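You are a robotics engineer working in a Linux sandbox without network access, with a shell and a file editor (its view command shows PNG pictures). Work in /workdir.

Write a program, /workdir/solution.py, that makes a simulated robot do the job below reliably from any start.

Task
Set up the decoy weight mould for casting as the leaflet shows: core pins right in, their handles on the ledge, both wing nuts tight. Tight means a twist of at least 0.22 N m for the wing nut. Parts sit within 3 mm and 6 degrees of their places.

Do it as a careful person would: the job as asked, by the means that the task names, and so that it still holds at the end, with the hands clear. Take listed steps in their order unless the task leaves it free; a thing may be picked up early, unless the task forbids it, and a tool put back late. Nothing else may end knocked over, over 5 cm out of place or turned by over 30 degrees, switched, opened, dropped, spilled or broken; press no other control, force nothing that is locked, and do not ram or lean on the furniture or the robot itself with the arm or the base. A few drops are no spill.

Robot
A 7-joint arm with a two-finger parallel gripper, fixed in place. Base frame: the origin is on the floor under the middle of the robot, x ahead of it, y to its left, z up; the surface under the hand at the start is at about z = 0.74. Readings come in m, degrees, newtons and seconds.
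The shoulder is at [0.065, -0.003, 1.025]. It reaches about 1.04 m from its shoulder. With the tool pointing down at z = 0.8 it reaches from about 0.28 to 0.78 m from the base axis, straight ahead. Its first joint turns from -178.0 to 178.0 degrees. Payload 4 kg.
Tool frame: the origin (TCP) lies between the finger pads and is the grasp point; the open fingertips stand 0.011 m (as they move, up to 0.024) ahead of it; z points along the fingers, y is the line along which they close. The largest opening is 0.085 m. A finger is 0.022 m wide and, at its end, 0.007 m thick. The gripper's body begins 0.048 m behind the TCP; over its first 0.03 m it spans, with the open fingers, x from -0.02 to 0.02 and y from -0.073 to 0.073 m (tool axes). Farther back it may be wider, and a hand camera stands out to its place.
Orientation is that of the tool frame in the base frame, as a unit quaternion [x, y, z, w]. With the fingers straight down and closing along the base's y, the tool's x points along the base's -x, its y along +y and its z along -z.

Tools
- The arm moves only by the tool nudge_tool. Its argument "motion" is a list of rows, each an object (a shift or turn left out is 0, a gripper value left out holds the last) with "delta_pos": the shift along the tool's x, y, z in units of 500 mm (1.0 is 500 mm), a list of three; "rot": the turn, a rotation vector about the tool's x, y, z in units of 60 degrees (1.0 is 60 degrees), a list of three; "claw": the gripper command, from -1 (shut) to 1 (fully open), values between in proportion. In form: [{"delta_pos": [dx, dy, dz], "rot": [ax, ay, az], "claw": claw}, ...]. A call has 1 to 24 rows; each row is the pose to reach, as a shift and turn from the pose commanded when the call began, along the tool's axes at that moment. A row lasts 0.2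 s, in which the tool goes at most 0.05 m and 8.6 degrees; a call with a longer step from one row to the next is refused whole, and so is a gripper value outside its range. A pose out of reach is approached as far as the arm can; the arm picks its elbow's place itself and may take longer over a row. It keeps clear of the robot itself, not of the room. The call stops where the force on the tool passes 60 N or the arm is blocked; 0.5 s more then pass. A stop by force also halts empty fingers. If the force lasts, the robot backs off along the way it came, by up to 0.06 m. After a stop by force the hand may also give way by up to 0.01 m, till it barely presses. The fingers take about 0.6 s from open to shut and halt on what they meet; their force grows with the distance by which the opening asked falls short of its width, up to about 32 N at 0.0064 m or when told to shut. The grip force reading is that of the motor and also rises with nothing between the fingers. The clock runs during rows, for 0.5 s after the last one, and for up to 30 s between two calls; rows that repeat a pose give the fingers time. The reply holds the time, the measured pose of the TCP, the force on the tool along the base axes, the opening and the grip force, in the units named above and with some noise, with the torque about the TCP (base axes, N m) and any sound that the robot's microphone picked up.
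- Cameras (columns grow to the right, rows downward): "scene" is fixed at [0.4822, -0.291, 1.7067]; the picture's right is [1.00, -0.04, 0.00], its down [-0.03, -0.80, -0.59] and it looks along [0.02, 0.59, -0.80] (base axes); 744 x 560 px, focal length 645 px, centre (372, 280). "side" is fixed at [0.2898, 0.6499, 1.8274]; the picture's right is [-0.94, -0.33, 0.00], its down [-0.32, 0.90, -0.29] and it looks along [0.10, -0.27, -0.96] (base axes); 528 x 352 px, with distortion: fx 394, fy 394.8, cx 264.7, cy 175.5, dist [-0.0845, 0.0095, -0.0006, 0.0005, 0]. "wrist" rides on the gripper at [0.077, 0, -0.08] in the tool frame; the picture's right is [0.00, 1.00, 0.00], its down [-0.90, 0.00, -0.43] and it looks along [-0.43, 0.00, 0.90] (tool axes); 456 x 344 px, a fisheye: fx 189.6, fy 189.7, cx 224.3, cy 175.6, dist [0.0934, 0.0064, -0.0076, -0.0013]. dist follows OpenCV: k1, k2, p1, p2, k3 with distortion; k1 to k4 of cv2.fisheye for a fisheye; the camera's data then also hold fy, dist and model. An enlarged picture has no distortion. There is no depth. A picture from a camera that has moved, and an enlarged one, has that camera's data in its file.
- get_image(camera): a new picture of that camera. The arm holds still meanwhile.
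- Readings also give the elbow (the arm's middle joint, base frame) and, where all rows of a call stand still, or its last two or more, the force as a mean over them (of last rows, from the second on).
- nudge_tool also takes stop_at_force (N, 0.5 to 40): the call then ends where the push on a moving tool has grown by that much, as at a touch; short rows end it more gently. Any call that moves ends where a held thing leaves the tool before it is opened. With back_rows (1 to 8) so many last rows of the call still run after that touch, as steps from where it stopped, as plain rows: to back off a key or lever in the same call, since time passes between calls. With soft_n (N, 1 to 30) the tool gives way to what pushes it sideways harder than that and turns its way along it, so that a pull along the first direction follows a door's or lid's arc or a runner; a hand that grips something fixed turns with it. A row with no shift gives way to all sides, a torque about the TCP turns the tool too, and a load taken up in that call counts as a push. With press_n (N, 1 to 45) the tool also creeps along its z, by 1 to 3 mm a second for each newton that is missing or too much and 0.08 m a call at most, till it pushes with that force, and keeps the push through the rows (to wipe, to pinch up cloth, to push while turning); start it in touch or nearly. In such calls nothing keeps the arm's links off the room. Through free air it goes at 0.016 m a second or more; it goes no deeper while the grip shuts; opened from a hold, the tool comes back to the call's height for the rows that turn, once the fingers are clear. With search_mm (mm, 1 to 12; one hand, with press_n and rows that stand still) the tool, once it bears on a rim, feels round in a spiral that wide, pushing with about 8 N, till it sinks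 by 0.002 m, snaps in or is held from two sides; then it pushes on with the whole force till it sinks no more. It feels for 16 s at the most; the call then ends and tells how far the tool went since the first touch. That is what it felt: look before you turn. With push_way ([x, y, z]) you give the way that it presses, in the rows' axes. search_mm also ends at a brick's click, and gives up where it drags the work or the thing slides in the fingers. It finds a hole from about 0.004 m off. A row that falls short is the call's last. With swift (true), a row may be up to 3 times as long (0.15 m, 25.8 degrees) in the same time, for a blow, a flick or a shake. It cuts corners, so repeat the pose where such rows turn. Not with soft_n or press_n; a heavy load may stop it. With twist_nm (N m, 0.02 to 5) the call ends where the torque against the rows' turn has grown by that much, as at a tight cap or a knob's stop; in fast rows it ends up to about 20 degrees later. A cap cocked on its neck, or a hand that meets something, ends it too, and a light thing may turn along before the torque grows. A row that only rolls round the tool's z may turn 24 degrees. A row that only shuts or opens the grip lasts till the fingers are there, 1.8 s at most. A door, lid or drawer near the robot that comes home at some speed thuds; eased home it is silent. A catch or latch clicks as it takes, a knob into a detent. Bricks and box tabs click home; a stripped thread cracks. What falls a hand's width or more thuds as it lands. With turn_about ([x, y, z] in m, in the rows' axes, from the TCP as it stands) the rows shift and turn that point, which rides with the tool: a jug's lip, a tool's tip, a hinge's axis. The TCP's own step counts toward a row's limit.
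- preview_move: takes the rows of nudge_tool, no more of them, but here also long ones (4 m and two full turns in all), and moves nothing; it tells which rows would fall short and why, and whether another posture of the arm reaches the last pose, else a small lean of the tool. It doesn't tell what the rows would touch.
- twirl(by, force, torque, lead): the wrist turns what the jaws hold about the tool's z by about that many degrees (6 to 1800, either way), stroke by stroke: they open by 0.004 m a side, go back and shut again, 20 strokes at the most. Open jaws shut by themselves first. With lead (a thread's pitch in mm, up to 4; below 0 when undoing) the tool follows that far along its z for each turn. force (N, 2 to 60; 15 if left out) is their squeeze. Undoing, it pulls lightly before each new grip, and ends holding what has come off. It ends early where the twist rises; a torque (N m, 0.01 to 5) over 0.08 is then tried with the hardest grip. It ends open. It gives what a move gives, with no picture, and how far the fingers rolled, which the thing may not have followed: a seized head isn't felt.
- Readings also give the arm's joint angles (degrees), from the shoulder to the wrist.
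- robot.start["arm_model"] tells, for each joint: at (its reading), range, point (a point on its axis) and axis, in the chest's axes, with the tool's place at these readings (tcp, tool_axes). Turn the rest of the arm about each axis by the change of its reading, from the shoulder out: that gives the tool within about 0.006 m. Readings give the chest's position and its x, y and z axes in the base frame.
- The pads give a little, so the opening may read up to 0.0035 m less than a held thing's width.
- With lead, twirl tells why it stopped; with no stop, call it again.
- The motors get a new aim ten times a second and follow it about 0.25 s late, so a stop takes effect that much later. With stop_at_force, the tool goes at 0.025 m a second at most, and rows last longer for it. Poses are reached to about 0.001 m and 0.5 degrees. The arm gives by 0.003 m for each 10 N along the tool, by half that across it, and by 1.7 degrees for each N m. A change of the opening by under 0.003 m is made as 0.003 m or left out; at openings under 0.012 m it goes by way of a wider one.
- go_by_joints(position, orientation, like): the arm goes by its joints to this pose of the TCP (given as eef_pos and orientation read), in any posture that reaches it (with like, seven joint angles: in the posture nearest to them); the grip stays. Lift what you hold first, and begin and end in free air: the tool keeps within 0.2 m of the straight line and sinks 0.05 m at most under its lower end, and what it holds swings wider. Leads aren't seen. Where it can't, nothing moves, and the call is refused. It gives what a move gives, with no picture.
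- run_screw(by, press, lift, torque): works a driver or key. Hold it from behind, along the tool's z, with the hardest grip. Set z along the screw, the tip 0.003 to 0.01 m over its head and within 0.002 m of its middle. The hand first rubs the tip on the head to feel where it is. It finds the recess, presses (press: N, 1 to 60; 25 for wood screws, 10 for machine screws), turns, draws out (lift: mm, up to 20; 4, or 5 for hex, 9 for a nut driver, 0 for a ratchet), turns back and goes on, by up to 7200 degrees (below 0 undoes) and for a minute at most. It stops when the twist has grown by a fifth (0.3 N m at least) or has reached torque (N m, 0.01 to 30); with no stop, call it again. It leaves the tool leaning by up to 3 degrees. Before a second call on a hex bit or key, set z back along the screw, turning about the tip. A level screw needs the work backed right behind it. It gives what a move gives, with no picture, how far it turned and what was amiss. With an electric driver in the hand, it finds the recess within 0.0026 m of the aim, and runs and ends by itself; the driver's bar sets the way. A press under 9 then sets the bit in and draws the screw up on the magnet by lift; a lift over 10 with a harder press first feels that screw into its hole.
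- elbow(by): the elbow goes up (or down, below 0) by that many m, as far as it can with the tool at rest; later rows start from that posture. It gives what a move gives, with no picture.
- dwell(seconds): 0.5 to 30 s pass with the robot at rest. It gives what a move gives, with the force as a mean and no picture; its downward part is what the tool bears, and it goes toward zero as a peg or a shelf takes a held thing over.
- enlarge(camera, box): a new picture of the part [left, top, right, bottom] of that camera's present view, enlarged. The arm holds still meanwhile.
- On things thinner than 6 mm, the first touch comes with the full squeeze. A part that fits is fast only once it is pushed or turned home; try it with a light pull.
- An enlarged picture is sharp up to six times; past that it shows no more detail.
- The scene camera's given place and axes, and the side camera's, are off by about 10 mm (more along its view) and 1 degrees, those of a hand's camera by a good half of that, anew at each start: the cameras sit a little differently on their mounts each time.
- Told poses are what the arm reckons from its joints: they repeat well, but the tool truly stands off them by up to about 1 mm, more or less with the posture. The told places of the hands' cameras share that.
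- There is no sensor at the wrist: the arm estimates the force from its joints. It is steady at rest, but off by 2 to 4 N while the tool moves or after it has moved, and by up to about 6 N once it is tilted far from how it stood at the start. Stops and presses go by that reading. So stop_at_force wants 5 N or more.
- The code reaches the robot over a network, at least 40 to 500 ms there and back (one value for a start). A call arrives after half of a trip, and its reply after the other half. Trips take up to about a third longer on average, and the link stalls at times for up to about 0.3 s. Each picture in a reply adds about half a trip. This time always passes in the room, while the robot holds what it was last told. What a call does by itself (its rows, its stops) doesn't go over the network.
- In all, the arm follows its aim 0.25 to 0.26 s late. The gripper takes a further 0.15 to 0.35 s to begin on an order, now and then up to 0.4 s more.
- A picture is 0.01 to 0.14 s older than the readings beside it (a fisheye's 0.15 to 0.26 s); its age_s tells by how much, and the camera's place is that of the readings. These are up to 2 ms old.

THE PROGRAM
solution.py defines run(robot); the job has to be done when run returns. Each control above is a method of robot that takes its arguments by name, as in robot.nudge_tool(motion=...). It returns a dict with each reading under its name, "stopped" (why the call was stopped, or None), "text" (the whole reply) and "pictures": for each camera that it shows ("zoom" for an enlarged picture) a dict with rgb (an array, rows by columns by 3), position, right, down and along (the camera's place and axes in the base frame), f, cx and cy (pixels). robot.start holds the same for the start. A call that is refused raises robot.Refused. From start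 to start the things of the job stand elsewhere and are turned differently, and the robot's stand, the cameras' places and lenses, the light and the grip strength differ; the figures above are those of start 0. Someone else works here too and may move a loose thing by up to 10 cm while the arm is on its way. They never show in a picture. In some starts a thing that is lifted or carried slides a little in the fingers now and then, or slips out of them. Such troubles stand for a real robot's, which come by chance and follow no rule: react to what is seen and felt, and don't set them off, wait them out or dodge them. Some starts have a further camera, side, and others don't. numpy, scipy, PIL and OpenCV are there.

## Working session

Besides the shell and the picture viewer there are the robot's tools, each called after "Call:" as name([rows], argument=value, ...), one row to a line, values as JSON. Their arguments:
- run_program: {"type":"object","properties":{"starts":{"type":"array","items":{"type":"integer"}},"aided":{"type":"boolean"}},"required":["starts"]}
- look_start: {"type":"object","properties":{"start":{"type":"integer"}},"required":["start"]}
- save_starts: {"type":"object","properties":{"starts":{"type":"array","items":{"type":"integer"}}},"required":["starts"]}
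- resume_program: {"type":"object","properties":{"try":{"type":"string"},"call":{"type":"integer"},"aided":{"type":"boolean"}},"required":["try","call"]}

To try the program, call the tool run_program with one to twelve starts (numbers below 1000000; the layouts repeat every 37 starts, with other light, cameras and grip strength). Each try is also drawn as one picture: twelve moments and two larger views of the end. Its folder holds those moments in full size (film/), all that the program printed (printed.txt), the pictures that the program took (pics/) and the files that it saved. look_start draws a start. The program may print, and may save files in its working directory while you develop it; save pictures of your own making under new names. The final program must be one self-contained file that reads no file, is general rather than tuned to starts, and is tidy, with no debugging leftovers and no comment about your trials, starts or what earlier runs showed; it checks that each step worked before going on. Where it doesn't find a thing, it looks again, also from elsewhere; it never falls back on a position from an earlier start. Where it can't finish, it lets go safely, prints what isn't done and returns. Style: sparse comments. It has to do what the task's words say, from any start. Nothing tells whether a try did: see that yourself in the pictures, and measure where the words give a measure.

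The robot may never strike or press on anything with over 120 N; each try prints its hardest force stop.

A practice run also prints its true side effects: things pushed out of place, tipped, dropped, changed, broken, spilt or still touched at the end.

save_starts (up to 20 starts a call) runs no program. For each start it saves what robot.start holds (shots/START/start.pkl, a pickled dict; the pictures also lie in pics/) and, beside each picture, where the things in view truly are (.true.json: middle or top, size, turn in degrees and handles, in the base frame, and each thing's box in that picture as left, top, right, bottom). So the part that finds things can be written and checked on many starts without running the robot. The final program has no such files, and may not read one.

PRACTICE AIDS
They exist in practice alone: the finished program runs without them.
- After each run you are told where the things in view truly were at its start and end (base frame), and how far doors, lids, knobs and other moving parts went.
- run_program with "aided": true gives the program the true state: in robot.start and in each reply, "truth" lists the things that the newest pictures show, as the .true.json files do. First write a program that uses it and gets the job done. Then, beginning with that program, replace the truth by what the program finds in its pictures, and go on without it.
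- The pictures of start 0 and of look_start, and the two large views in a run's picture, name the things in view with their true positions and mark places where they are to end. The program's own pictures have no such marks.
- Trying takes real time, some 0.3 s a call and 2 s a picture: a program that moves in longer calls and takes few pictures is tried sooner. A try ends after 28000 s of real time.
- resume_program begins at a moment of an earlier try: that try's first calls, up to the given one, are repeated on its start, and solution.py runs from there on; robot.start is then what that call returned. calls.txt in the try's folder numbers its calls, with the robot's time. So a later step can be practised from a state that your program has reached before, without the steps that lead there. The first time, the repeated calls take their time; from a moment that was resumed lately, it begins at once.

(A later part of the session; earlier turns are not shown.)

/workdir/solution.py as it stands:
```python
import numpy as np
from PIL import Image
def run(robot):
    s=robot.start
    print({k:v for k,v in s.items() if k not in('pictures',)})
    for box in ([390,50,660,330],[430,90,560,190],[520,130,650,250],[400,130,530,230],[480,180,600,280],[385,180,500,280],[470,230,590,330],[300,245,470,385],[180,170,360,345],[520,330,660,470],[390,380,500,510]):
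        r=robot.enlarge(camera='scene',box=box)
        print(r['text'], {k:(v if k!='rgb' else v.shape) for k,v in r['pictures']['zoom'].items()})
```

View /workdir/runs/001_start0/pics/001_zoom.png

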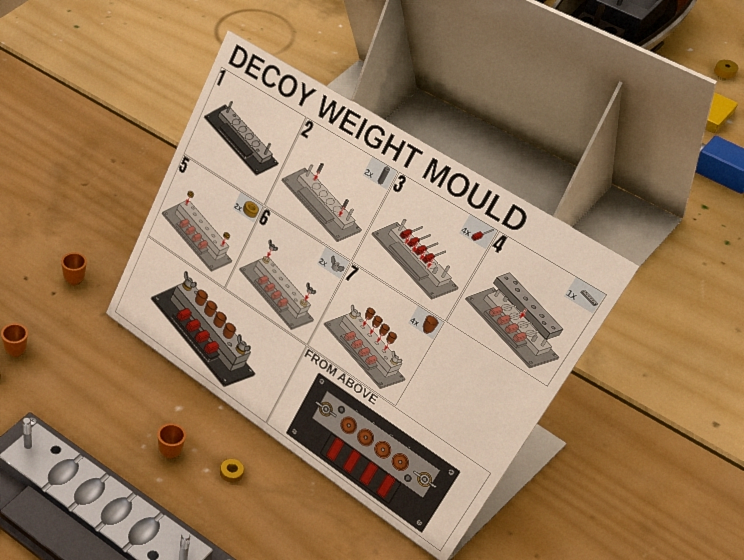

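View /workdir/runs/001_start0/pics/002_zoom.png

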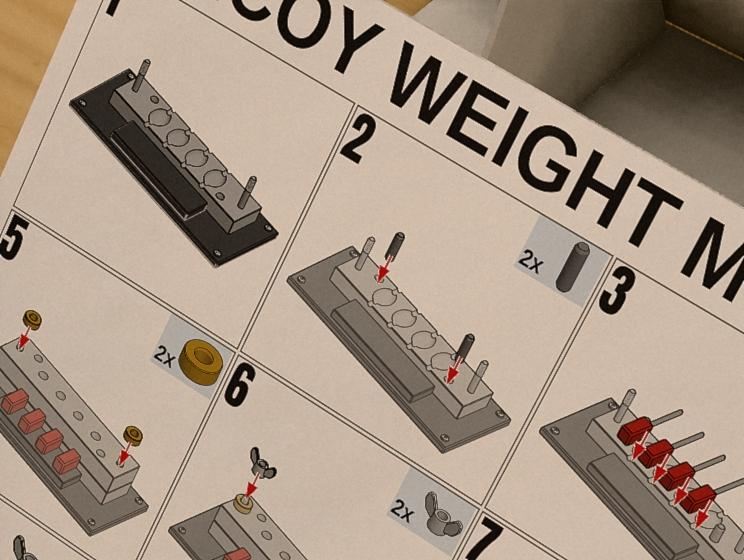

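View /workdir/runs/001_start0/pics/003_zoom.png

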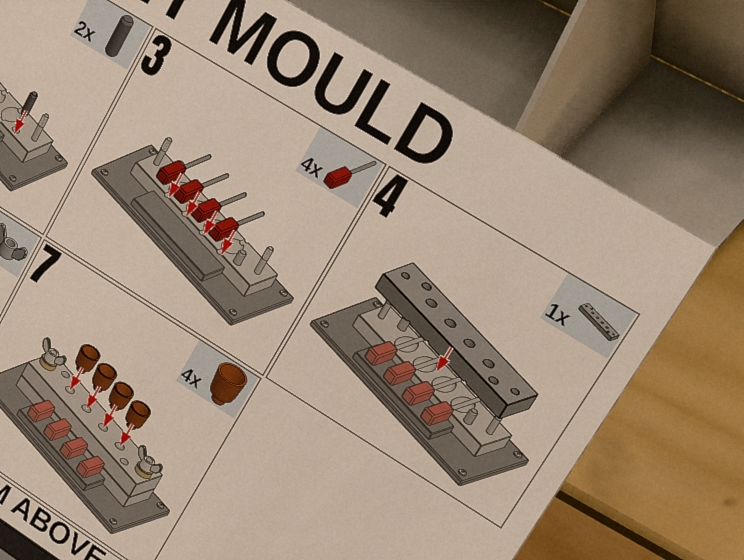

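View /workdir/runs/001_start0/pics/004_zoom.png

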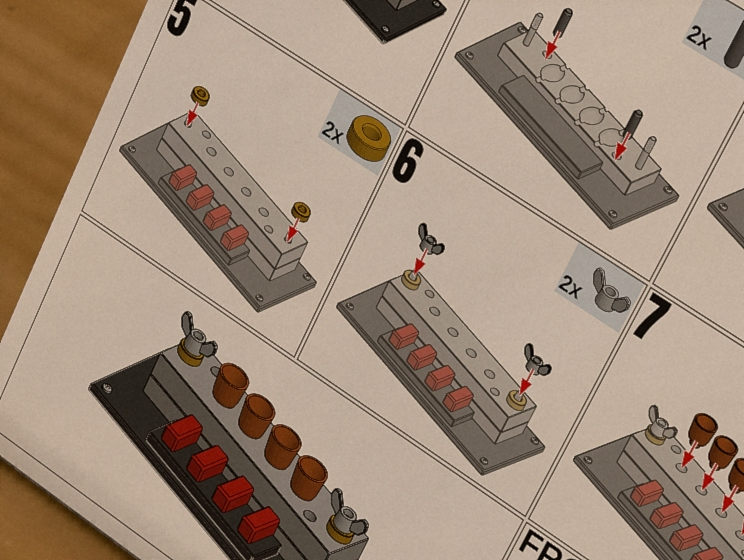

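View /workdir/runs/001_start0/pics/005_zoom.png

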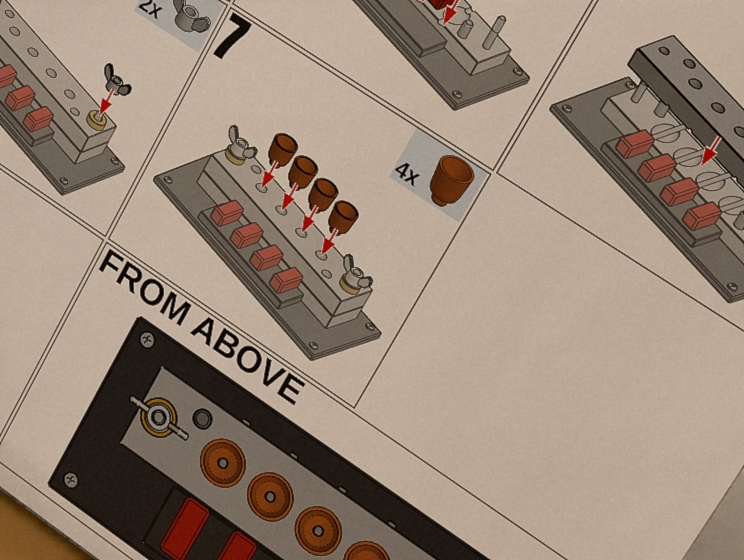

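View /workdir/runs/001_start0/pics/006_zoom.png

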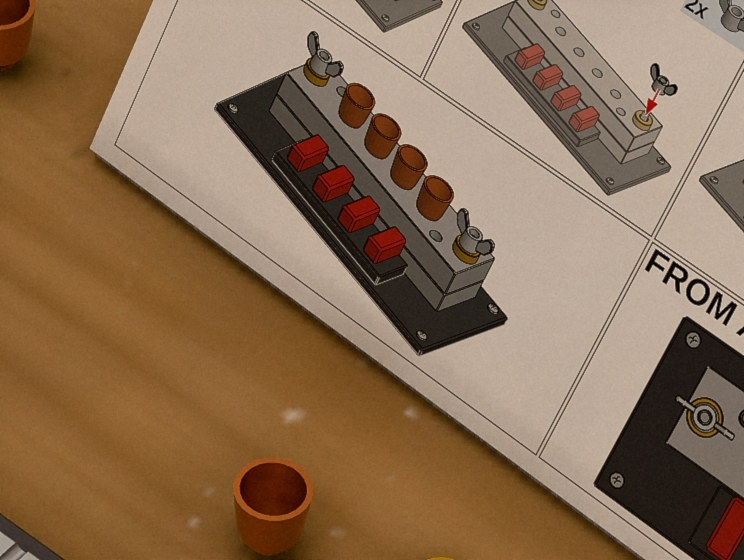

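View /workdir/runs/001_start0/pics/007_zoom.png

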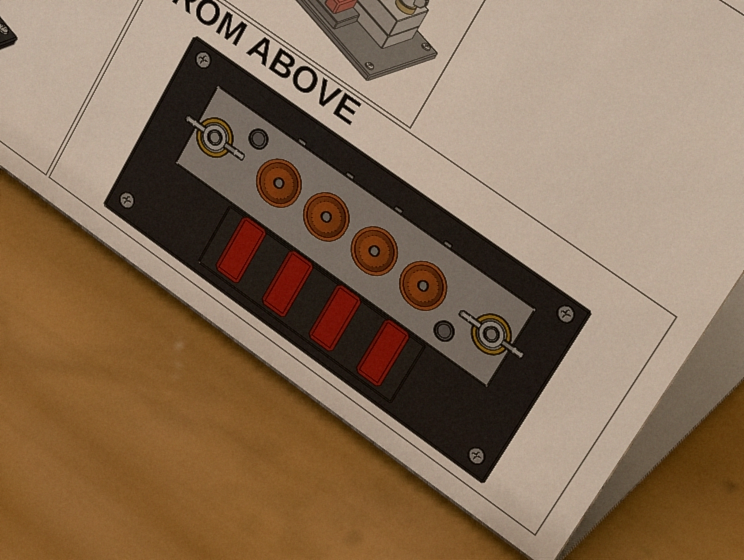

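View /workdir/runs/001_start0/pics/008_zoom.png

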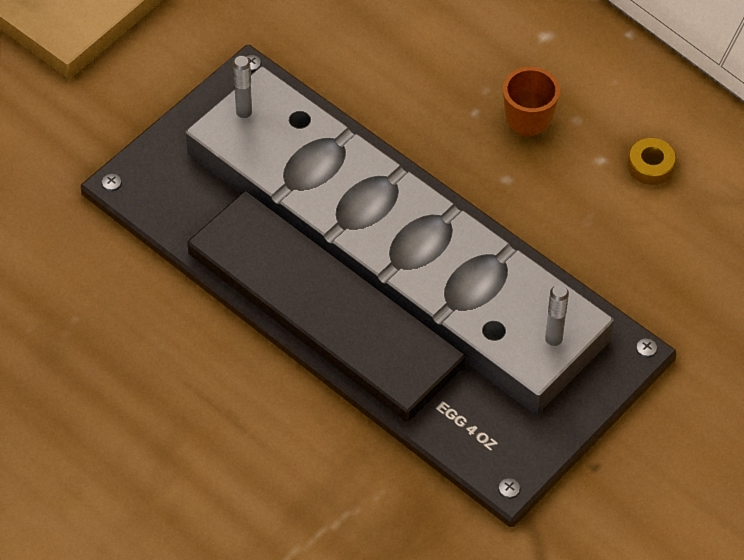

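View /workdir/runs/001_start0/pics/010_zoom.png

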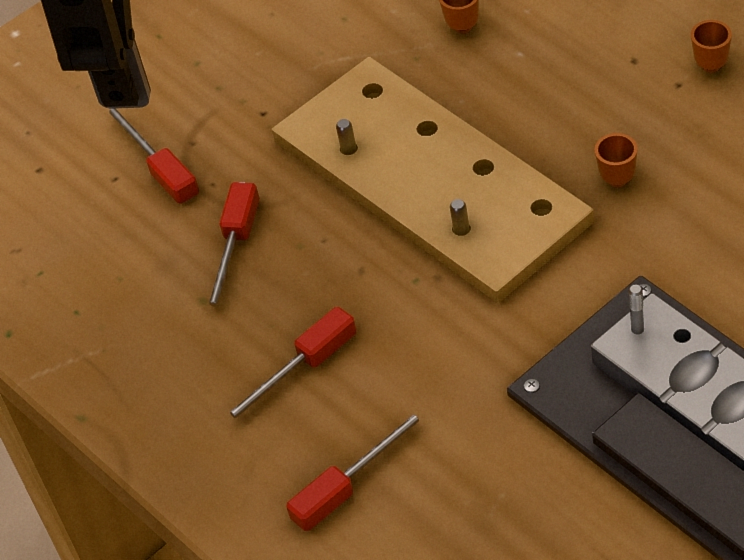

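View /workdir/runs/001_start0/pics/011_zoom.png

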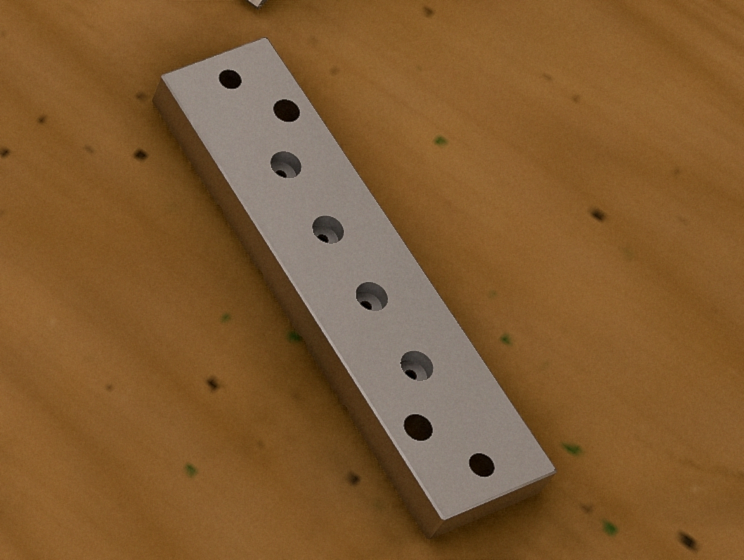

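View /workdir/runs/001_start0/pics/012_zoom.png

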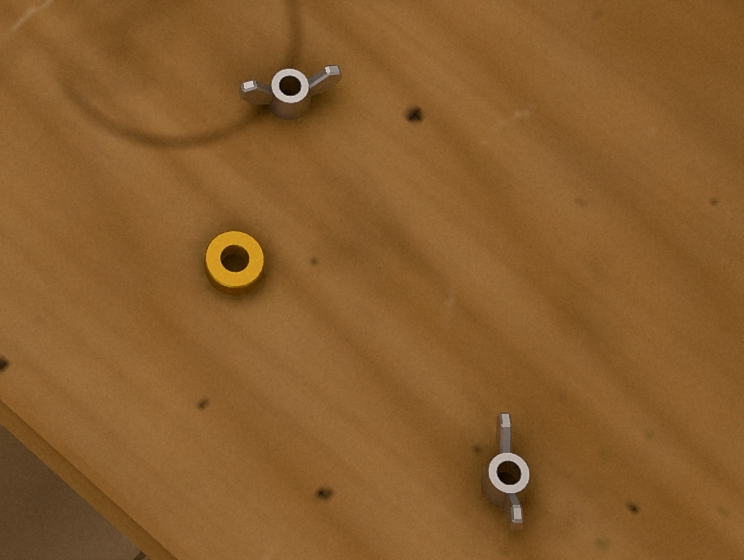

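```bash
cd /workdir; cat > mont.py <<'E'
import sys,numpy as np
from PIL import Image,ImageDraw
def mont(files,out,cols=3,w=600,labels=None):
    ims=[Image.open(f).convert('RGB') if isinstance(f,str) else Image.fromarray(f) for f in files]
    h=int(w*ims[0].size[1]/ims[0].size[0])
    rows=(len(ims)+cols-1)//cols
    M=Image.new('RGB',(cols*w,rows*h))
    for i,im in enumerate(ims):
        im=im.resize((w,h),Image.LANCZOS)
        l=labels[i] if labels else (files[i][-24:] if isinstance(files[i],str) else str(i))
        ImageDraw.Draw(im).text((3,3),l,fill=(0,255,255))
        M.paste(im,((i%cols)*w,(i//cols)*h))
    M.save(out)
if __name__=='__main__':
    mont(sys.argv[4:],sys.argv[1],int(sys.argv[2]),int(sys.argv[3]))
E
python3 mont.py m1.png 3 620 shots/{1..9}/pics/000_scene.png
python3 - <<'E'
import pickle,json,numpy as np,collections
for i in range(20):
    s=pickle.load(open(f'shots/{i}/start.pkl','rb'))
    t=json.load(open(f'shots/{i}/pics/000_scene.true.json'))['things']
    c=collections.Counter(x['name'] for x in t)
    print(i,s['eef_pos'],s['orientation'],list(s['pictures']),s['pictures']['scene']['position'],round(s['pictures']['scene']['f']),dict(c))
    seen=set()
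    for x in t:
        if x['name'] not in seen:
            seen.add(x['name']); print('    ',x['name'],x['size'],x['foot_top_z'],end=';')
    print()
E
```

```text
0 [0.2557, 0.3824, 1.0644] [0.002, 1.0, 0.0, 0.001] ['scene', 'wrist', 'side'] [ 0.4822 -0.291   1.7067] 645 {'guide pin': 2, 'core pin': 4, 'pouring cup': 4, 'mould top': 1, 'brass collar': 2, 'wing nut': 2, 'pin block': 1}
     guide pin [0.01, 0.01, 0.032] [0.744, 0.776];     core pin [0.016, 0.091, 0.016] [0.74, 0.756];     pouring cup [0.026, 0.026, 0.03] [0.74, 0.77];     mould top [0.21, 0.052, 0.022] [0.74, 0.762];     brass collar [0.022, 0.022, 0.008] [0.74, 0.748];     wing nut [0.04, 0.017, 0.02] [0.74, 0.76];     pin block [0.2, 0.085, 0.013] [0.74, 0.753];
1 [0.1943, 0.4169, 1.039] [-0.001, 1.0, 0.0, 0.001] ['scene', 'wrist', 'side'] [ 0.8116 -0.8017  1.6524] 769 {'guide pin': 2, 'core pin': 4, 'pouring cup': 4, 'mould top': 1, 'brass collar': 2, 'wing nut': 2, 'pin block': 1}
     guide pin [0.01, 0.01, 0.032] [0.74, 0.772];     core pin [0.016, 0.091, 0.016] [0.74, 0.756];     pouring cup [0.026, 0.026, 0.03] [0.74, 0.77];     mould top [0.21, 0.052, 0.022] [0.74, 0.762];     brass collar [0.022, 0.022, 0.008] [0.74, 0.748];     wing nut [0.04, 0.017, 0.02] [0.74, 0.76];     pin block [0.2, 0.085, 0.013] [0.74, 0.753];
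2 [0.4333, -0.1536, 1.0505] [0.0, 1.0, 0.001, 0.0] ['scene', 'wrist', 'side'] [0.0559 0.5678 1.5364] 618 {'guide pin': 2, 'core pin': 4, 'pouring cup': 4, 'mould top': 1, 'brass collar': 2, 'wing nut': 2, 'pin block': 1}
     guide pin [0.01, 0.01, 0.032] [0.74, 0.772];     core pin [0.016, 0.091, 0.016] [0.74, 0.756];     pouring cup [0.026, 0.026, 0.03] [0.74, 0.77];     mould top [0.21, 0.052, 0.022] [0.74, 0.762];     brass collar [0.022, 0.022, 0.008] [0.74, 0.748];     wing nut [0.04, 0.017, 0.02] [0.74, 0.76];     pin block [0.2, 0.085, 0.013] [0.74, 0.753];
3 [0.1345, 0.3515, 1.0889] [0.0, 1.0, 0.0, 0.0] ['scene', 'wrist', 'side'] [ 0.7989 -0.3663  1.5978] 584 {'guide pin': 2, 'core pin': 4, 'pouring cup': 4, 'mould top': 1, 'brass collar': 2, 'wing nut': 2, 'pin block': 1}
     guide pin [0.01, 0.01, 0.032] [0.744, 0.776];     core pin [0.016, 0.091, 0.016] [0.74, 0.756];     pouring cup [0.026, 0.026, 0.03] [0.74, 0.77];     mould top [0.21, 0.052, 0.022] [0.74, 0.762];     brass collar [0.022, 0.022, 0.008] [0.74, 0.748];     wing nut [0.04, 0.017, 0.02] [0.74, 0.76];     pin block [0.2, 0.085, 0.013] [0.74, 0.753];
4 [0.5089, 0.1613, 1.0919] [-0.001, 1.0, 0.0, 0.001] ['scene', 'wrist', 'side'] [-0.3624  0.3858  1.4534] 726 {'guide pin': 2, 'core pin': 4, 'pouring cup': 4, 'mould top': 1, 'brass collar': 2, 'wing nut': 2}
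     guide pin [0.01, 0.01, 0.032] [0.744, 0.776];     core pin [0.016, 0.091, 0.016] [0.74, 0.756];     pouring cup [0.026, 0.026, 0.03] [0.74, 0.77];     mould top [0.21, 0.052, 0.022] [0.74, 0.762];     brass collar [0.022, 0.022, 0.008] [0.74, 0.748];     wing nut [0.04, 0.017, 0.02] [0.74, 0.76];
5 [0.3086, 0.3412, 1.0847] [-0.001, 1.0, 0.0, 0.001] ['scene', 'wrist', 'side'] [ 0.5832 -0.509   1.5247] 639 {'guide pin': 2, 'core pin': 4, 'pouring cup': 4, 'mould top': 1, 'brass collar': 2, 'wing nut': 2, 'pin block': 1}
     guide pin [0.01, 0.01, 0.032] [0.744, 0.776];     core pin [0.016, 0.091, 0.016] [0.74, 0.756];     pouring cup [0.026, 0.026, 0.03] [0.74, 0.77];     mould top [0.21, 0.052, 0.022] [0.74, 0.762];     brass collar [0.022, 0.022, 0.008] [0.74, 0.748];     wing nut [0.04, 0.017, 0.02] [0.74, 0.76];     pin block [0.2, 0.085, 0.013] [0.74, 0.753];
6 [0.4489, -0.0995, 1.0922] [0.0, 1.0, 0.0, 0.0] ['scene', 'wrist', 'side'] [0.1538 0.5393 1.6133] 652 {'guide pin': 2, 'core pin': 4, 'pouring cup': 4, 'mould top': 1, 'brass collar': 2, 'wing nut': 2}
     guide pin [0.01, 0.01, 0.032] [0.744, 0.776];     core pin [0.016, 0.091, 0.016] [0.74, 0.756];     pouring cup [0.026, 0.026, 0.03] [0.74, 0.77];     mould top [0.21, 0.052, 0.022] [0.74, 0.762];     brass collar [0.022, 0.022, 0.008] [0.74, 0.748];     wing nut [0.04, 0.017, 0.02] [0.74, 0.76];
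7 [0.3589, 0.2532, 1.0077] [-0.003, 1.0, 0.0, 0.001] ['scene', 'wrist', 'side'] [ 0.497  -0.4361  1.6157] 614 {'guide pin': 2, 'core pin': 4, 'pouring cup': 4, 'mould top': 1, 'brass collar': 2, 'wing nut': 2, 'pin block': 1}
     guide pin [0.01, 0.01, 0.032] [0.744, 0.776];     core pin [0.016, 0.091, 0.016] [0.74, 0.756];     pouring cup [0.026, 0.026, 0.03] [0.74, 0.77];     mould top [0.21, 0.052, 0.022] [0.74, 0.762];     brass collar [0.022, 0.022, 0.008] [0.74, 0.748];     wing nut [0.04, 0.017, 0.02] [0.74, 0.76];     pin block [0.2, 0.085, 0.013] [0.74, 0.753];
8 [0.4495, 0.0359, 1.0538] [0.0, 1.0, 0.0, 0.001] ['scene', 'wrist', 'side'] [-0.2212  0.2809  1.5007] 715 {'guide pin': 2, 'core pin': 4, 'pouring cup': 4, 'mould top': 1, 'brass collar': 2, 'wing nut': 2}
     guide pin [0.01, 0.01, 0.032] [0.744, 0.776];     core pin [0.016, 0.091, 0.016] [0.74, 0.756];     pouring cup [0.026, 0.026, 0.03] [0.74, 0.77];     mould top [0.21, 0.052, 0.022] [0.74, 0.762];     brass collar [0.022, 0.022, 0.008] [0.74, 0.748];     wing nut [0.04, 0.017, 0.02] [0.74, 0.76];
9 [0.4564, 0.0521, 1.0748] [0.0, 1.0, 0.0, -0.001] ['scene', 'wrist', 'side'] [ 0.9049 -0.4121  1.6629] 651 {'guide pin': 2, 'core pin': 4, 'pouring cup': 4, 'mould top': 1, 'brass collar': 2, 'wing nut': 2}
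     guide pin [0.01, 0.01, 0.032] [0.744, 0.776];     core pin [0.016, 0.091, 0.016] [0.74, 0.756];     pouring cup [0.026, 0.026, 0.03] [0.74, 0.77];     mould top [0.21, 0.052, 0.022] [0.74, 0.762];     brass collar [0.022, 0.022, 0.008] [0.74, 0.748];     wing nut [0.04, 0.017, 0.02] [0.74, 0.76];
10 [-0.0085, 0.4598, 1.0165] [0.0, 1.0, 0.0, 0.0] ['scene', 'wrist', 'side'] [-0.1233  0.6607  1.5681] 600 {'guide pin': 2, 'core pin': 4, 'pouring cup': 4, 'mould top': 1, 'brass collar': 2, 'wing nut': 2}
     guide pin [0.01, 0.01, 0.032] [0.744, 0.776];     core pin [0.016, 0.091, 0.016] [0.74, 0.756];     pouring cup [0.026, 0.026, 0.03] [0.74, 0.77];     mould top [0.21, 0.052, 0.022] [0.74, 0.762];     brass collar [0.022, 0.022, 0.008] [0.74, 0.748];     wing nut [0.04, 0.017, 0.02] [0.74, 0.76];
11 [0.1483, 0.422, 1.1018] [0.0, 1.0, 0.0, 0.0] ['scene', 'wrist', 'side'] [ 0.771  -0.7166  1.85  ] 758 {'guide pin': 2, 'core pin': 4, 'pouring cup': 4, 'mould top': 1, 'brass collar': 2, 'wing nut': 2}
     guide pin [0.01, 0.01, 0.032] [0.74, 0.772];     core pin [0.016, 0.091, 0.016] [0.74, 0.756];     pouring cup [0.026, 0.026, 0.03] [0.74, 0.77];     mould top [0.21, 0.052, 0.022] [0.74, 0.762];     brass collar [0.022, 0.022, 0.008] [0.74, 0.748];     wing nut [0.04, 0.017, 0.02] [0.74, 0.76];
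12 [0.0782, 0.4532, 1.046] [0.0, 1.0, 0.0, 0.0] ['scene', 'wrist', 'side'] [ 0.7851 -0.3465  1.5733] 617 {'guide pin': 2, 'core pin': 4, 'pouring cup': 4, 'mould top': 1, 'brass collar': 2, 'wing nut': 2}
     guide pin [0.01, 0.01, 0.032] [0.744, 0.776];     core pin [0.016, 0.091, 0.016] [0.74, 0.756];     pouring cup [0.026, 0.026, 0.03] [0.74, 0.77];     mould top [0.21, 0.052, 0.022] [0.74, 0.762];     brass collar [0.022, 0.022, 0.008] [0.74, 0.748];     wing nut [0.04, 0.017, 0.02] [0.74, 0.76];
13 [0.4285, 0.1108, 1.1124] [0.0, 1.0, 0.001, 0.001] ['scene', 'wrist', 'side'] [ 1.08   -0.3875  1.9971] 725 {'guide pin': 2, 'core pin': 4, 'pouring cup': 4, 'mould top': 1, 'brass collar': 2, 'wing nut': 2}
     guide pin [0.01, 0.01, 0.032] [0.744, 0.776];     core pin [0.016, 0.091, 0.016] [0.74, 0.756];     pouring cup [0.026, 0.026, 0.03] [0.74, 0.77];     mould top [0.21, 0.052, 0.022] [0.74, 0.762];     brass collar [0.022, 0.022, 0.008] [0.74, 0.748];     wing nut [0.04, 0.017, 0.02] [0.74, 0.76];
14 [0.1622, 0.43, 1.0504] [-0.001, 1.0, 0.0, 0.0] ['scene', 'wrist', 'side'] [ 0.6123 -0.5737  2.0136] 769 {'guide pin': 2, 'core pin': 4, 'pouring cup': 4, 'mould top': 1, 'brass collar': 2, 'wing nut': 2, 'pin block': 1}
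     guide pin [0.01, 0.01, 0.032] [0.74, 0.772];     core pin [0.016, 0.091, 0.016] [0.74, 0.756];     pouring cup [0.026, 0.026, 0.03] [0.74, 0.77];     mould top [0.21, 0.052, 0.022] [0.74, 0.762];     brass collar [0.022, 0.022, 0.008] [0.74, 0.748];     wing nut [0.04, 0.017, 0.02] [0.74, 0.76];     pin block [0.2, 0.085, 0.013] [0.74, 0.753];
15 [0.5183, 0.0456, 1.047] [0.0, 1.0, 0.0, 0.0] ['scene', 'wrist', 'side'] [-0.006  -1.114   1.8981] 769 {'guide pin': 2, 'core pin': 4, 'pouring cup': 4, 'mould top': 1, 'brass collar': 2, 'wing nut': 2, 'pin block': 1}
     guide pin [0.01, 0.01, 0.032] [0.744, 0.776];     core pin [0.016, 0.091, 0.016] [0.74, 0.756];     pouring cup [0.026, 0.026, 0.03] [0.74, 0.77];     mould top [0.21, 0.052, 0.022] [0.74, 0.762];     brass collar [0.022, 0.022, 0.008] [0.74, 0.748];     wing nut [0.04, 0.017, 0.02] [0.74, 0.76];     pin block [0.2, 0.085, 0.013] [0.74, 0.753];
16 [0.1744, 0.3948, 1.0991] [0.0, 1.0, 0.0, 0.0] ['scene', 'wrist', 'side'] [ 0.684  -0.3416  1.5377] 606 {'guide pin': 2, 'core pin': 4, 'pouring cup': 4, 'mould top': 1, 'brass collar': 2, 'wing nut': 2, 'pin block': 1}
     guide pin [0.01, 0.01, 0.032] [0.744, 0.776];     core pin [0.016, 0.091, 0.016] [0.74, 0.756];     pouring cup [0.026, 0.026, 0.03] [0.74, 0.77];     mould top [0.21, 0.052, 0.022] [0.74, 0.762];     brass collar [0.022, 0.022, 0.008] [0.74, 0.748];     wing nut [0.04, 0.017, 0.02] [0.74, 0.76];     pin block [0.2, 0.085, 0.013] [0.74, 0.753];
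17 [0.4342, -0.0442, 1.0948] [0.0, 1.0, 0.002, 0.001] ['scene', 'wrist', 'side'] [-0.1482  0.4776  1.5907] 617 {'guide pin': 2, 'core pin': 4, 'pouring cup': 4, 'mould top': 1, 'brass collar': 2, 'wing nut': 2}
     guide pin [0.01, 0.01, 0.032] [0.74, 0.772];     core pin [0.016, 0.091, 0.016] [0.74, 0.756];     pouring cup [0.026, 0.026, 0.03] [0.74, 0.77];     mould top [0.21, 0.052, 0.022] [0.74, 0.762];     brass collar [0.022, 0.022, 0.008] [0.74, 0.748];     wing nut [0.04, 0.017, 0.02] [0.74, 0.76];
18 [0.4591, -0.0027, 1.0456] [0.0, 1.0, 0.0, -0.001] ['scene', 'wrist', 'side'] [0.0766 0.6368 1.5498] 712 {'guide pin': 2, 'core pin': 4, 'pouring cup': 4, 'mould top': 1, 'brass collar': 2, 'wing nut': 2, 'pin block': 1}
     guide pin [0.01, 0.01, 0.032] [0.744, 0.776];     core pin [0.016, 0.091, 0.016] [0.74, 0.756];     pouring cup [0.026, 0.026, 0.03] [0.74, 0.77];     mould top [0.21, 0.052, 0.022] [0.74, 0.762];     brass collar [0.022, 0.022, 0.008] [0.74, 0.748];     wing nut [0.04, 0.017, 0.02] [0.74, 0.76];     pin block [0.2, 0.085, 0.013] [0.74, 0.753];
19 [0.1146, 0.4259, 1.1055] [0.0, 1.0, 0.0, 0.0] ['scene', 'wrist', 'side'] [ 0.7272 -0.6329  1.964 ] 769 {'guide pin': 2, 'core pin': 4, 'pouring cup': 4, 'mould top': 1, 'brass collar': 2, 'wing nut': 2}
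     guide pin [0.01, 0.01, 0.032] [0.744, 0.776];     core pin [0.016, 0.091, 0.016] [0.74, 0.756];     pouring cup [0.026, 0.026, 0.03] [0.74, 0.77];     mould top [0.21, 0.052, 0.022] [0.74, 0.762];     brass collar [0.022, 0.022, 0.008] [0.74, 0.748];     wing nut [0.04, 0.017, 0.02] [0.74, 0.76];
```

View /workdir/m1.png

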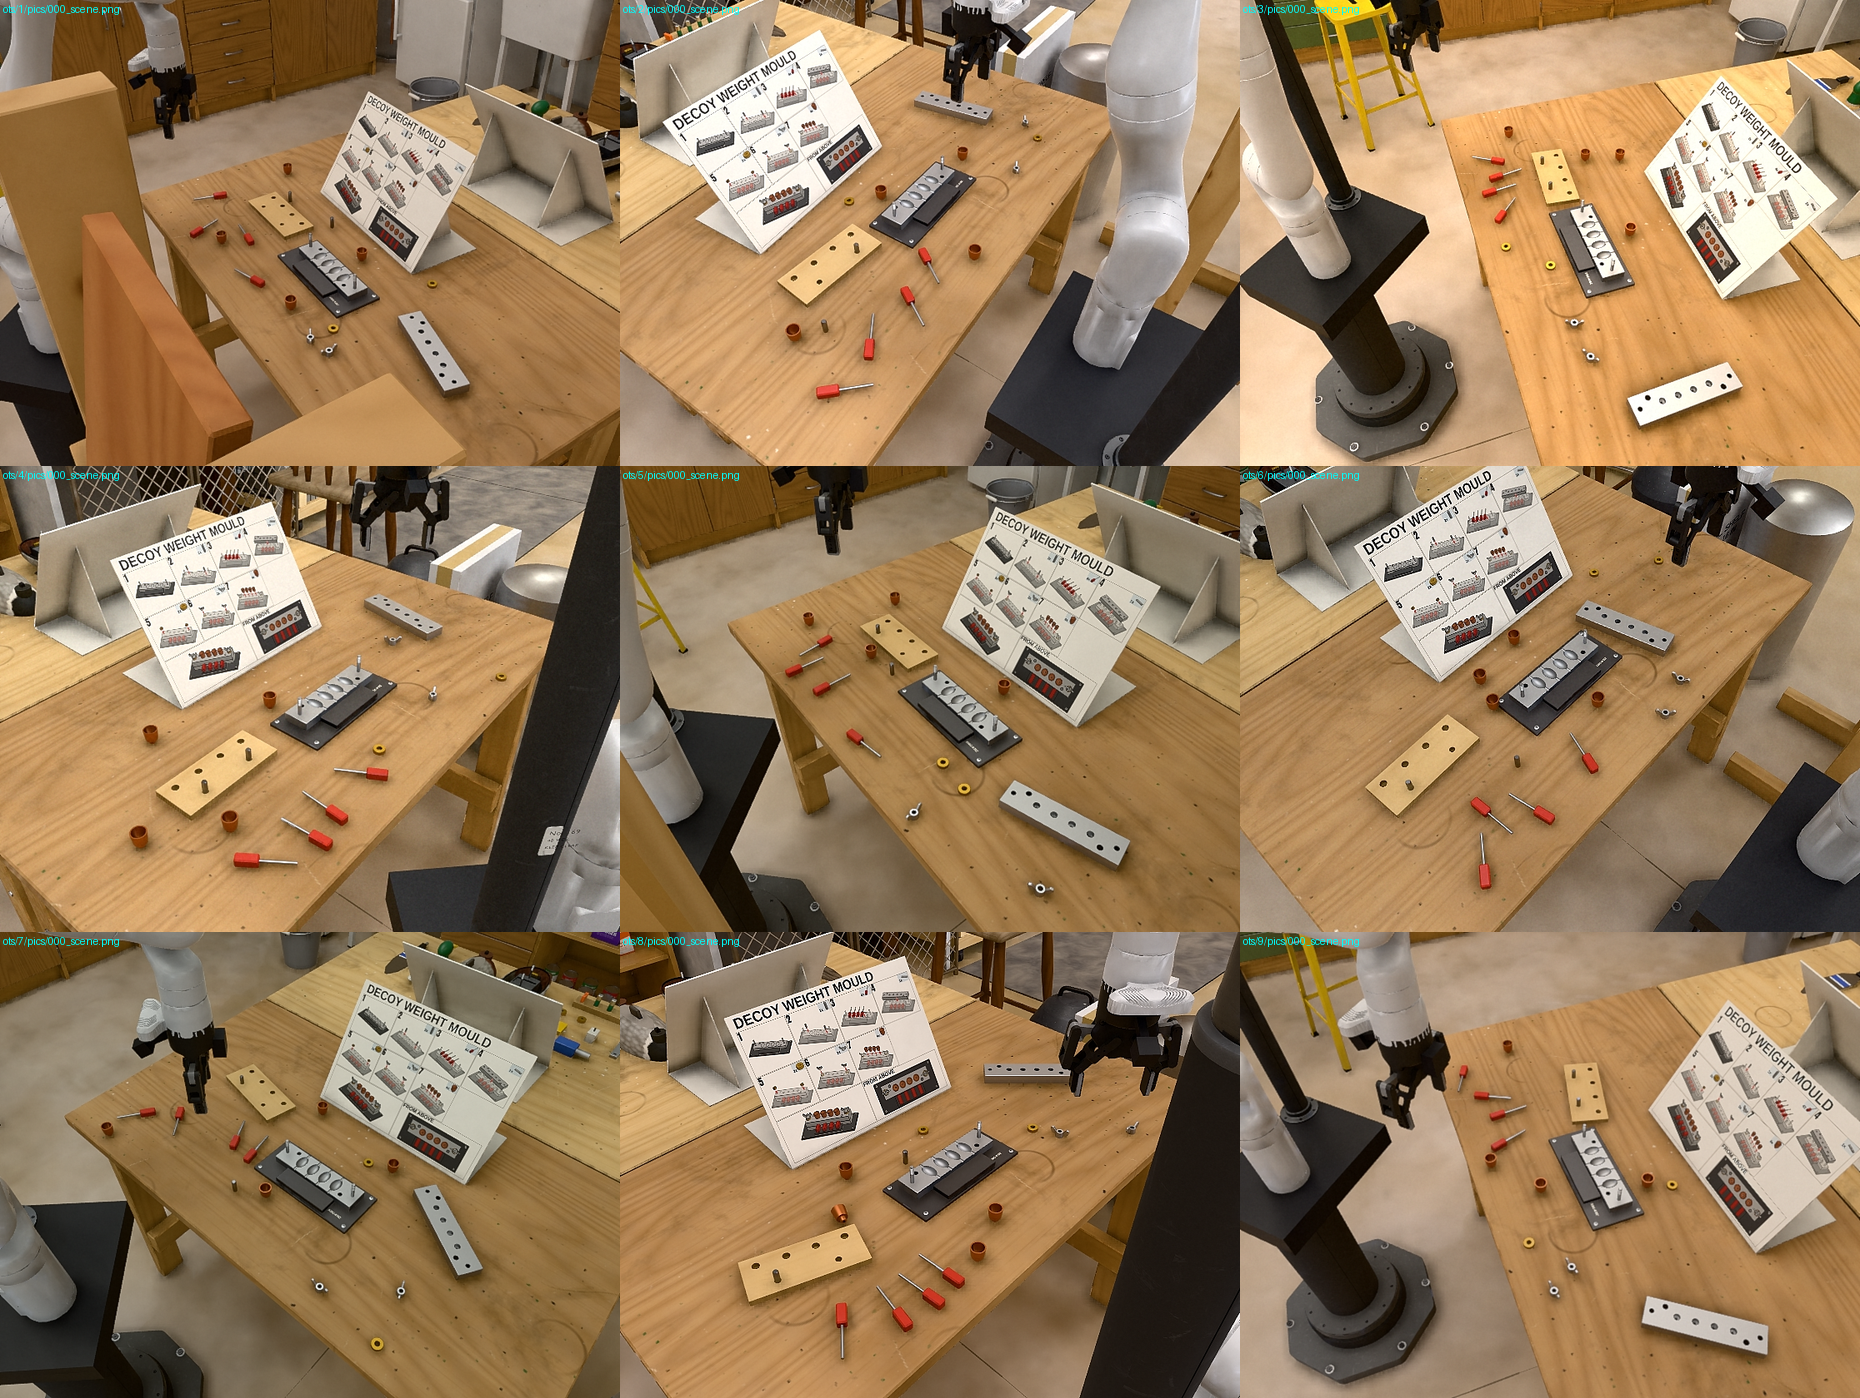

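```bash
cd /workdir; python3 mont.py m1.png 3 620 shots/{10..18}/pics/000_scene.png
python3 - <<'E'
import pickle,json,numpy as np,collections
for i in range(20):
    t=json.load(open(f'shots/{i}/pics/000_scene.true.json'))['things']
    print(i,end=' ')
    for x in t:
        if x['tilt']!=0 or x['name'] in('guide pin',) or set(x)-{'name','centre','size','yaw','tilt','foot_top_z','box'}: print({k:v for k,v in x.items() if k not in ('box','size')} if x['tilt'] else (x['name'],x['foot_top_z']),end=';')
    print()
P=collections.defaultdict(list)
for i in range(20):
    t=json.load(open(f'shots/{i}/pics/000_scene.true.json'))['things']
    for x in t: P[x['name']].append(x['centre'])
for k,v in P.items():
    v=np.array(v); r=np.hypot(v[:,0]-.06,v[:,1]); a=np.degrees(np.arctan2(v[:,1],v[:,0]-.06)); print(k,r.min().round(3),r.max().round(3),a.min().round(),a.max().round())
E
```

```text
0 ('guide pin', [0.744, 0.776]);('guide pin', [0.744, 0.776]);
1 ('guide pin', [0.74, 0.772]);('guide pin', [0.74, 0.772]);
2 ('guide pin', [0.74, 0.772]);('guide pin', [0.744, 0.776]);
3 ('guide pin', [0.744, 0.776]);('guide pin', [0.744, 0.776]);
4 ('guide pin', [0.744, 0.776]);('guide pin', [0.744, 0.776]);
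5 ('guide pin', [0.744, 0.776]);('guide pin', [0.74, 0.772]);
6 ('guide pin', [0.744, 0.776]);('guide pin', [0.74, 0.772]);
7 ('guide pin', [0.744, 0.776]);('guide pin', [0.74, 0.772]);
8 ('guide pin', [0.744, 0.776]);('guide pin', [0.74, 0.772]);{'name': 'pouring cup', 'centre': [0.511, 0.437, 0.751], 'yaw': -63.0, 'tilt': 84, 'foot_top_z': [0.734, 0.769]};
9 ('guide pin', [0.744, 0.776]);('guide pin', [0.744, 0.776]);
10 ('guide pin', [0.744, 0.776]);('guide pin', [0.744, 0.776]);
11 ('guide pin', [0.74, 0.772]);('guide pin', [0.744, 0.776]);
12 ('guide pin', [0.744, 0.776]);('guide pin', [0.74, 0.772]);
13 ('guide pin', [0.744, 0.776]);('guide pin', [0.744, 0.776]);
14 ('guide pin', [0.74, 0.772]);('guide pin', [0.744, 0.776]);
15 ('guide pin', [0.744, 0.776]);('guide pin', [0.74, 0.772]);
16 ('guide pin', [0.744, 0.776]);('guide pin', [0.74, 0.772]);
17 ('guide pin', [0.74, 0.772]);('guide pin', [0.744, 0.776]);
18 ('guide pin', [0.744, 0.776]);('guide pin', [0.74, 0.772]);
19 ('guide pin', [0.744, 0.776]);('guide pin', [0.744, 0.776]);
guide pin 0.369 0.732 -17.0 73.0
core pin 0.256 0.659 -19.0 83.0
pouring cup 0.286 0.806 -33.0 86.0
mould top 0.533 0.911 -52.0 25.0
brass collar 0.373 0.83 -54.0 41.0
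wing nut 0.351 0.727 -59.0 30.0
pin block 0.448 0.662 4.0 63.0
```

View /workdir/m1.png

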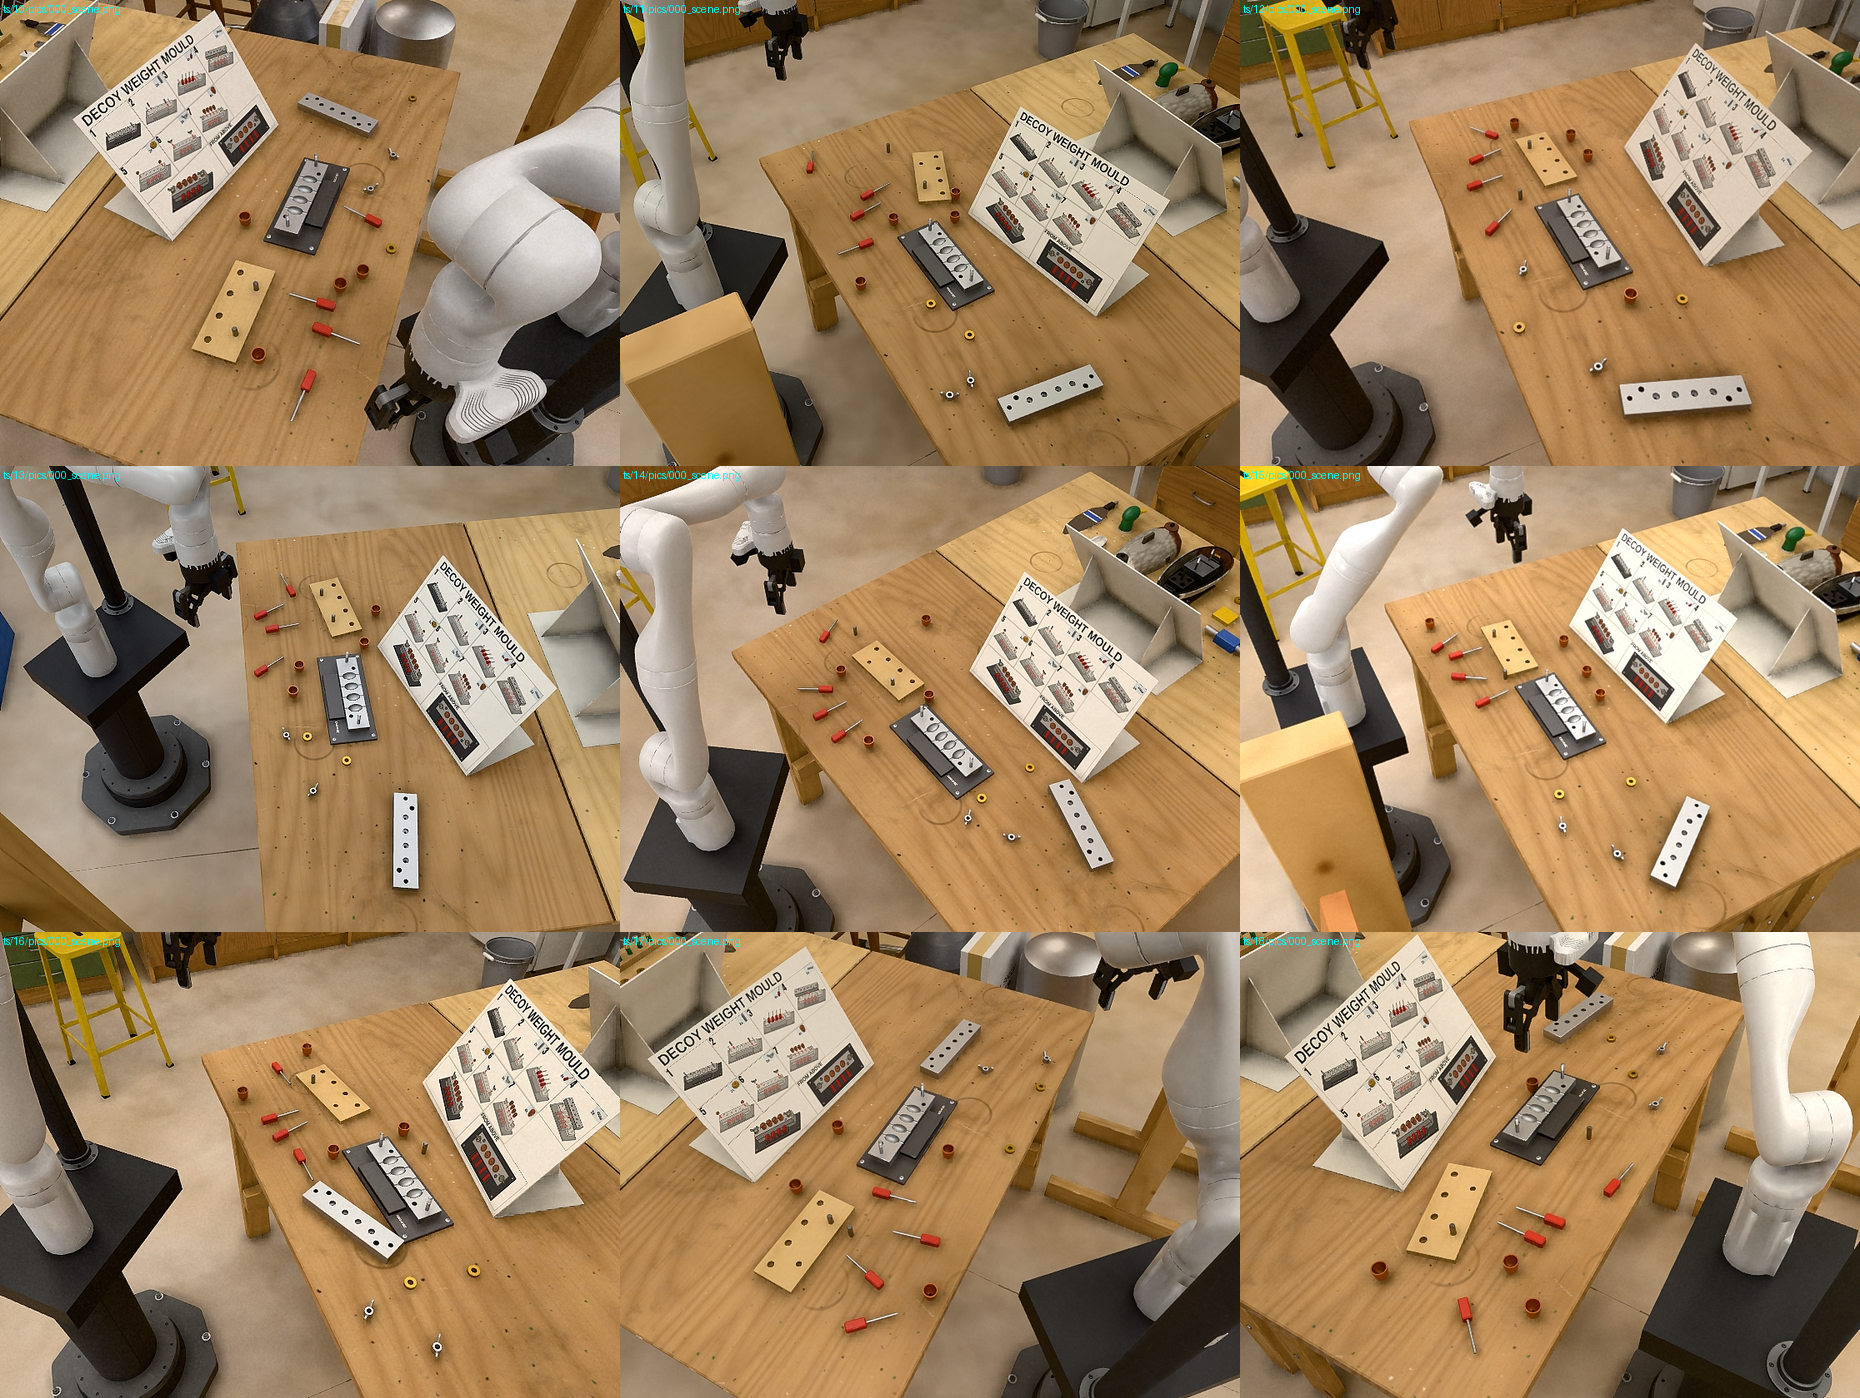

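```bash
cd /workdir; cat > base0.py <<'E'
import time, pickle
import numpy as np
from scipy.spatial.transform import Rotation as Rot

def down(yaw):
    c,s=np.cos(yaw),np.sin(yaw)
    return np.array([[-c,-s,0],[-s,c,0],[0,0,-1.]])

class A:
    def __init__(s,robot):
        s.r=robot; s.take(robot.start); s.cp,s.cR=s.p.copy(),s.R.copy(); s.claw=1; s.log=[]
    def take(s,o):
        if 'eef_pos' in o:
            s.o=o; s.p=np.array(o['eef_pos']); s.R=Rot.from_quat(o['orientation']).as_matrix()
        return o
    def move(s,p,R=None,w=None,step=.045,hold=0,**k):
        R=s.cR if R is None else R
        p=np.array(p,float)
        if w is not None: s.claw=float(np.clip(w/.085*2-1,-1,1))
        d=s.cR.T@(p-s.cp); rv=Rot.from_matrix(s.cR.T@R).as_rotvec()
        n=int(max(1,np.ceil(np.linalg.norm(d)/step),np.ceil(np.degrees(np.linalg.norm(rv))/8.3)))
        f=min(1,(24-hold)/n); n=min(n,24-hold)
        rows=[dict(delta_pos=list(d*f*min(i+1,n)/n/.5),rot=list(np.degrees(rv)*f*min(i+1,n)/n/60),claw=s.claw) for i in range(n+hold)]
        t=time.time()
        o=s.take(s.r.nudge_tool(motion=rows,**k))
        s.cp=s.cp+s.cR@d*f; s.cR=s.cR@Rot.from_rotvec(rv*f).as_matrix()
        print('move',np.round(s.cp,4),'err mm',np.round((s.p-s.cp)*1e3,1),'deg',np.round(np.degrees(Rot.from_matrix(s.R@s.cR.T).as_rotvec()),2),'F',o['wrist_force'],'w',o['gripper_width'],o['stopped'],list(o['pictures']),'t',o['t'],round(time.time()-t,1),o['joint angles'])
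        if o['stopped']:
            print(o['text']); s.cp,s.cR=s.p.copy(),s.R.copy()
        elif f<1: return s.move(p,R,None,step,hold,**k)
        return o
    def zoom(s,box,cam='wrist'):
        t=time.time()
        o=s.r.enlarge(camera=cam,box=box)
        z=o['pictures']['zoom']
        print('zoom',box,{k:(v if k!='rgb' else v.shape) for k,v in z.items()},round(time.time()-t,1))
        s.log.append(dict(p=s.p,R=s.R,pic=z,box=box,cam=cam))
        return o
E
cat base0.py > solution.py; cat >> solution.py <<'E'
def run(robot):
    a=A(robot)
    c=np.array([.535,.335,0.]); y0=np.radians(46)
    o=a.move([.5,.3,.95],down(y0)); print(o['text'])
    o=a.zoom([0,0,456,344]); print(o['text'], list(o))
    a.zoom([114,86,342,258])
    o=robot.get_image(camera='wrist'); print(o['text'],list(o))
    o=a.move([.53,.33,.86],down(y0))
    a.zoom([0,0,456,344])
    a.zoom([114,86,342,258])
    a.zoom([190,170,266,227])
    a.zoom([100,100,176,157])
    o=a.move([.53,.33,.86],down(y0),w=0.02,hold=4)
    a.zoom([114,130,342,302])
    o=robot.go_by_joints(position=[.53,.33,.88],orientation=list(Rot.from_matrix(down(y0+1.57)).as_quat())); print(o['text'])
    o=robot.dwell(seconds=.5); print(o['text'])
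    o=robot.preview_move(motion=[dict(delta_pos=[0,.8,0])]); print(o)
    pickle.dump(a.log,open('log.pkl','wb'))
E
```

```text
(no output)
```

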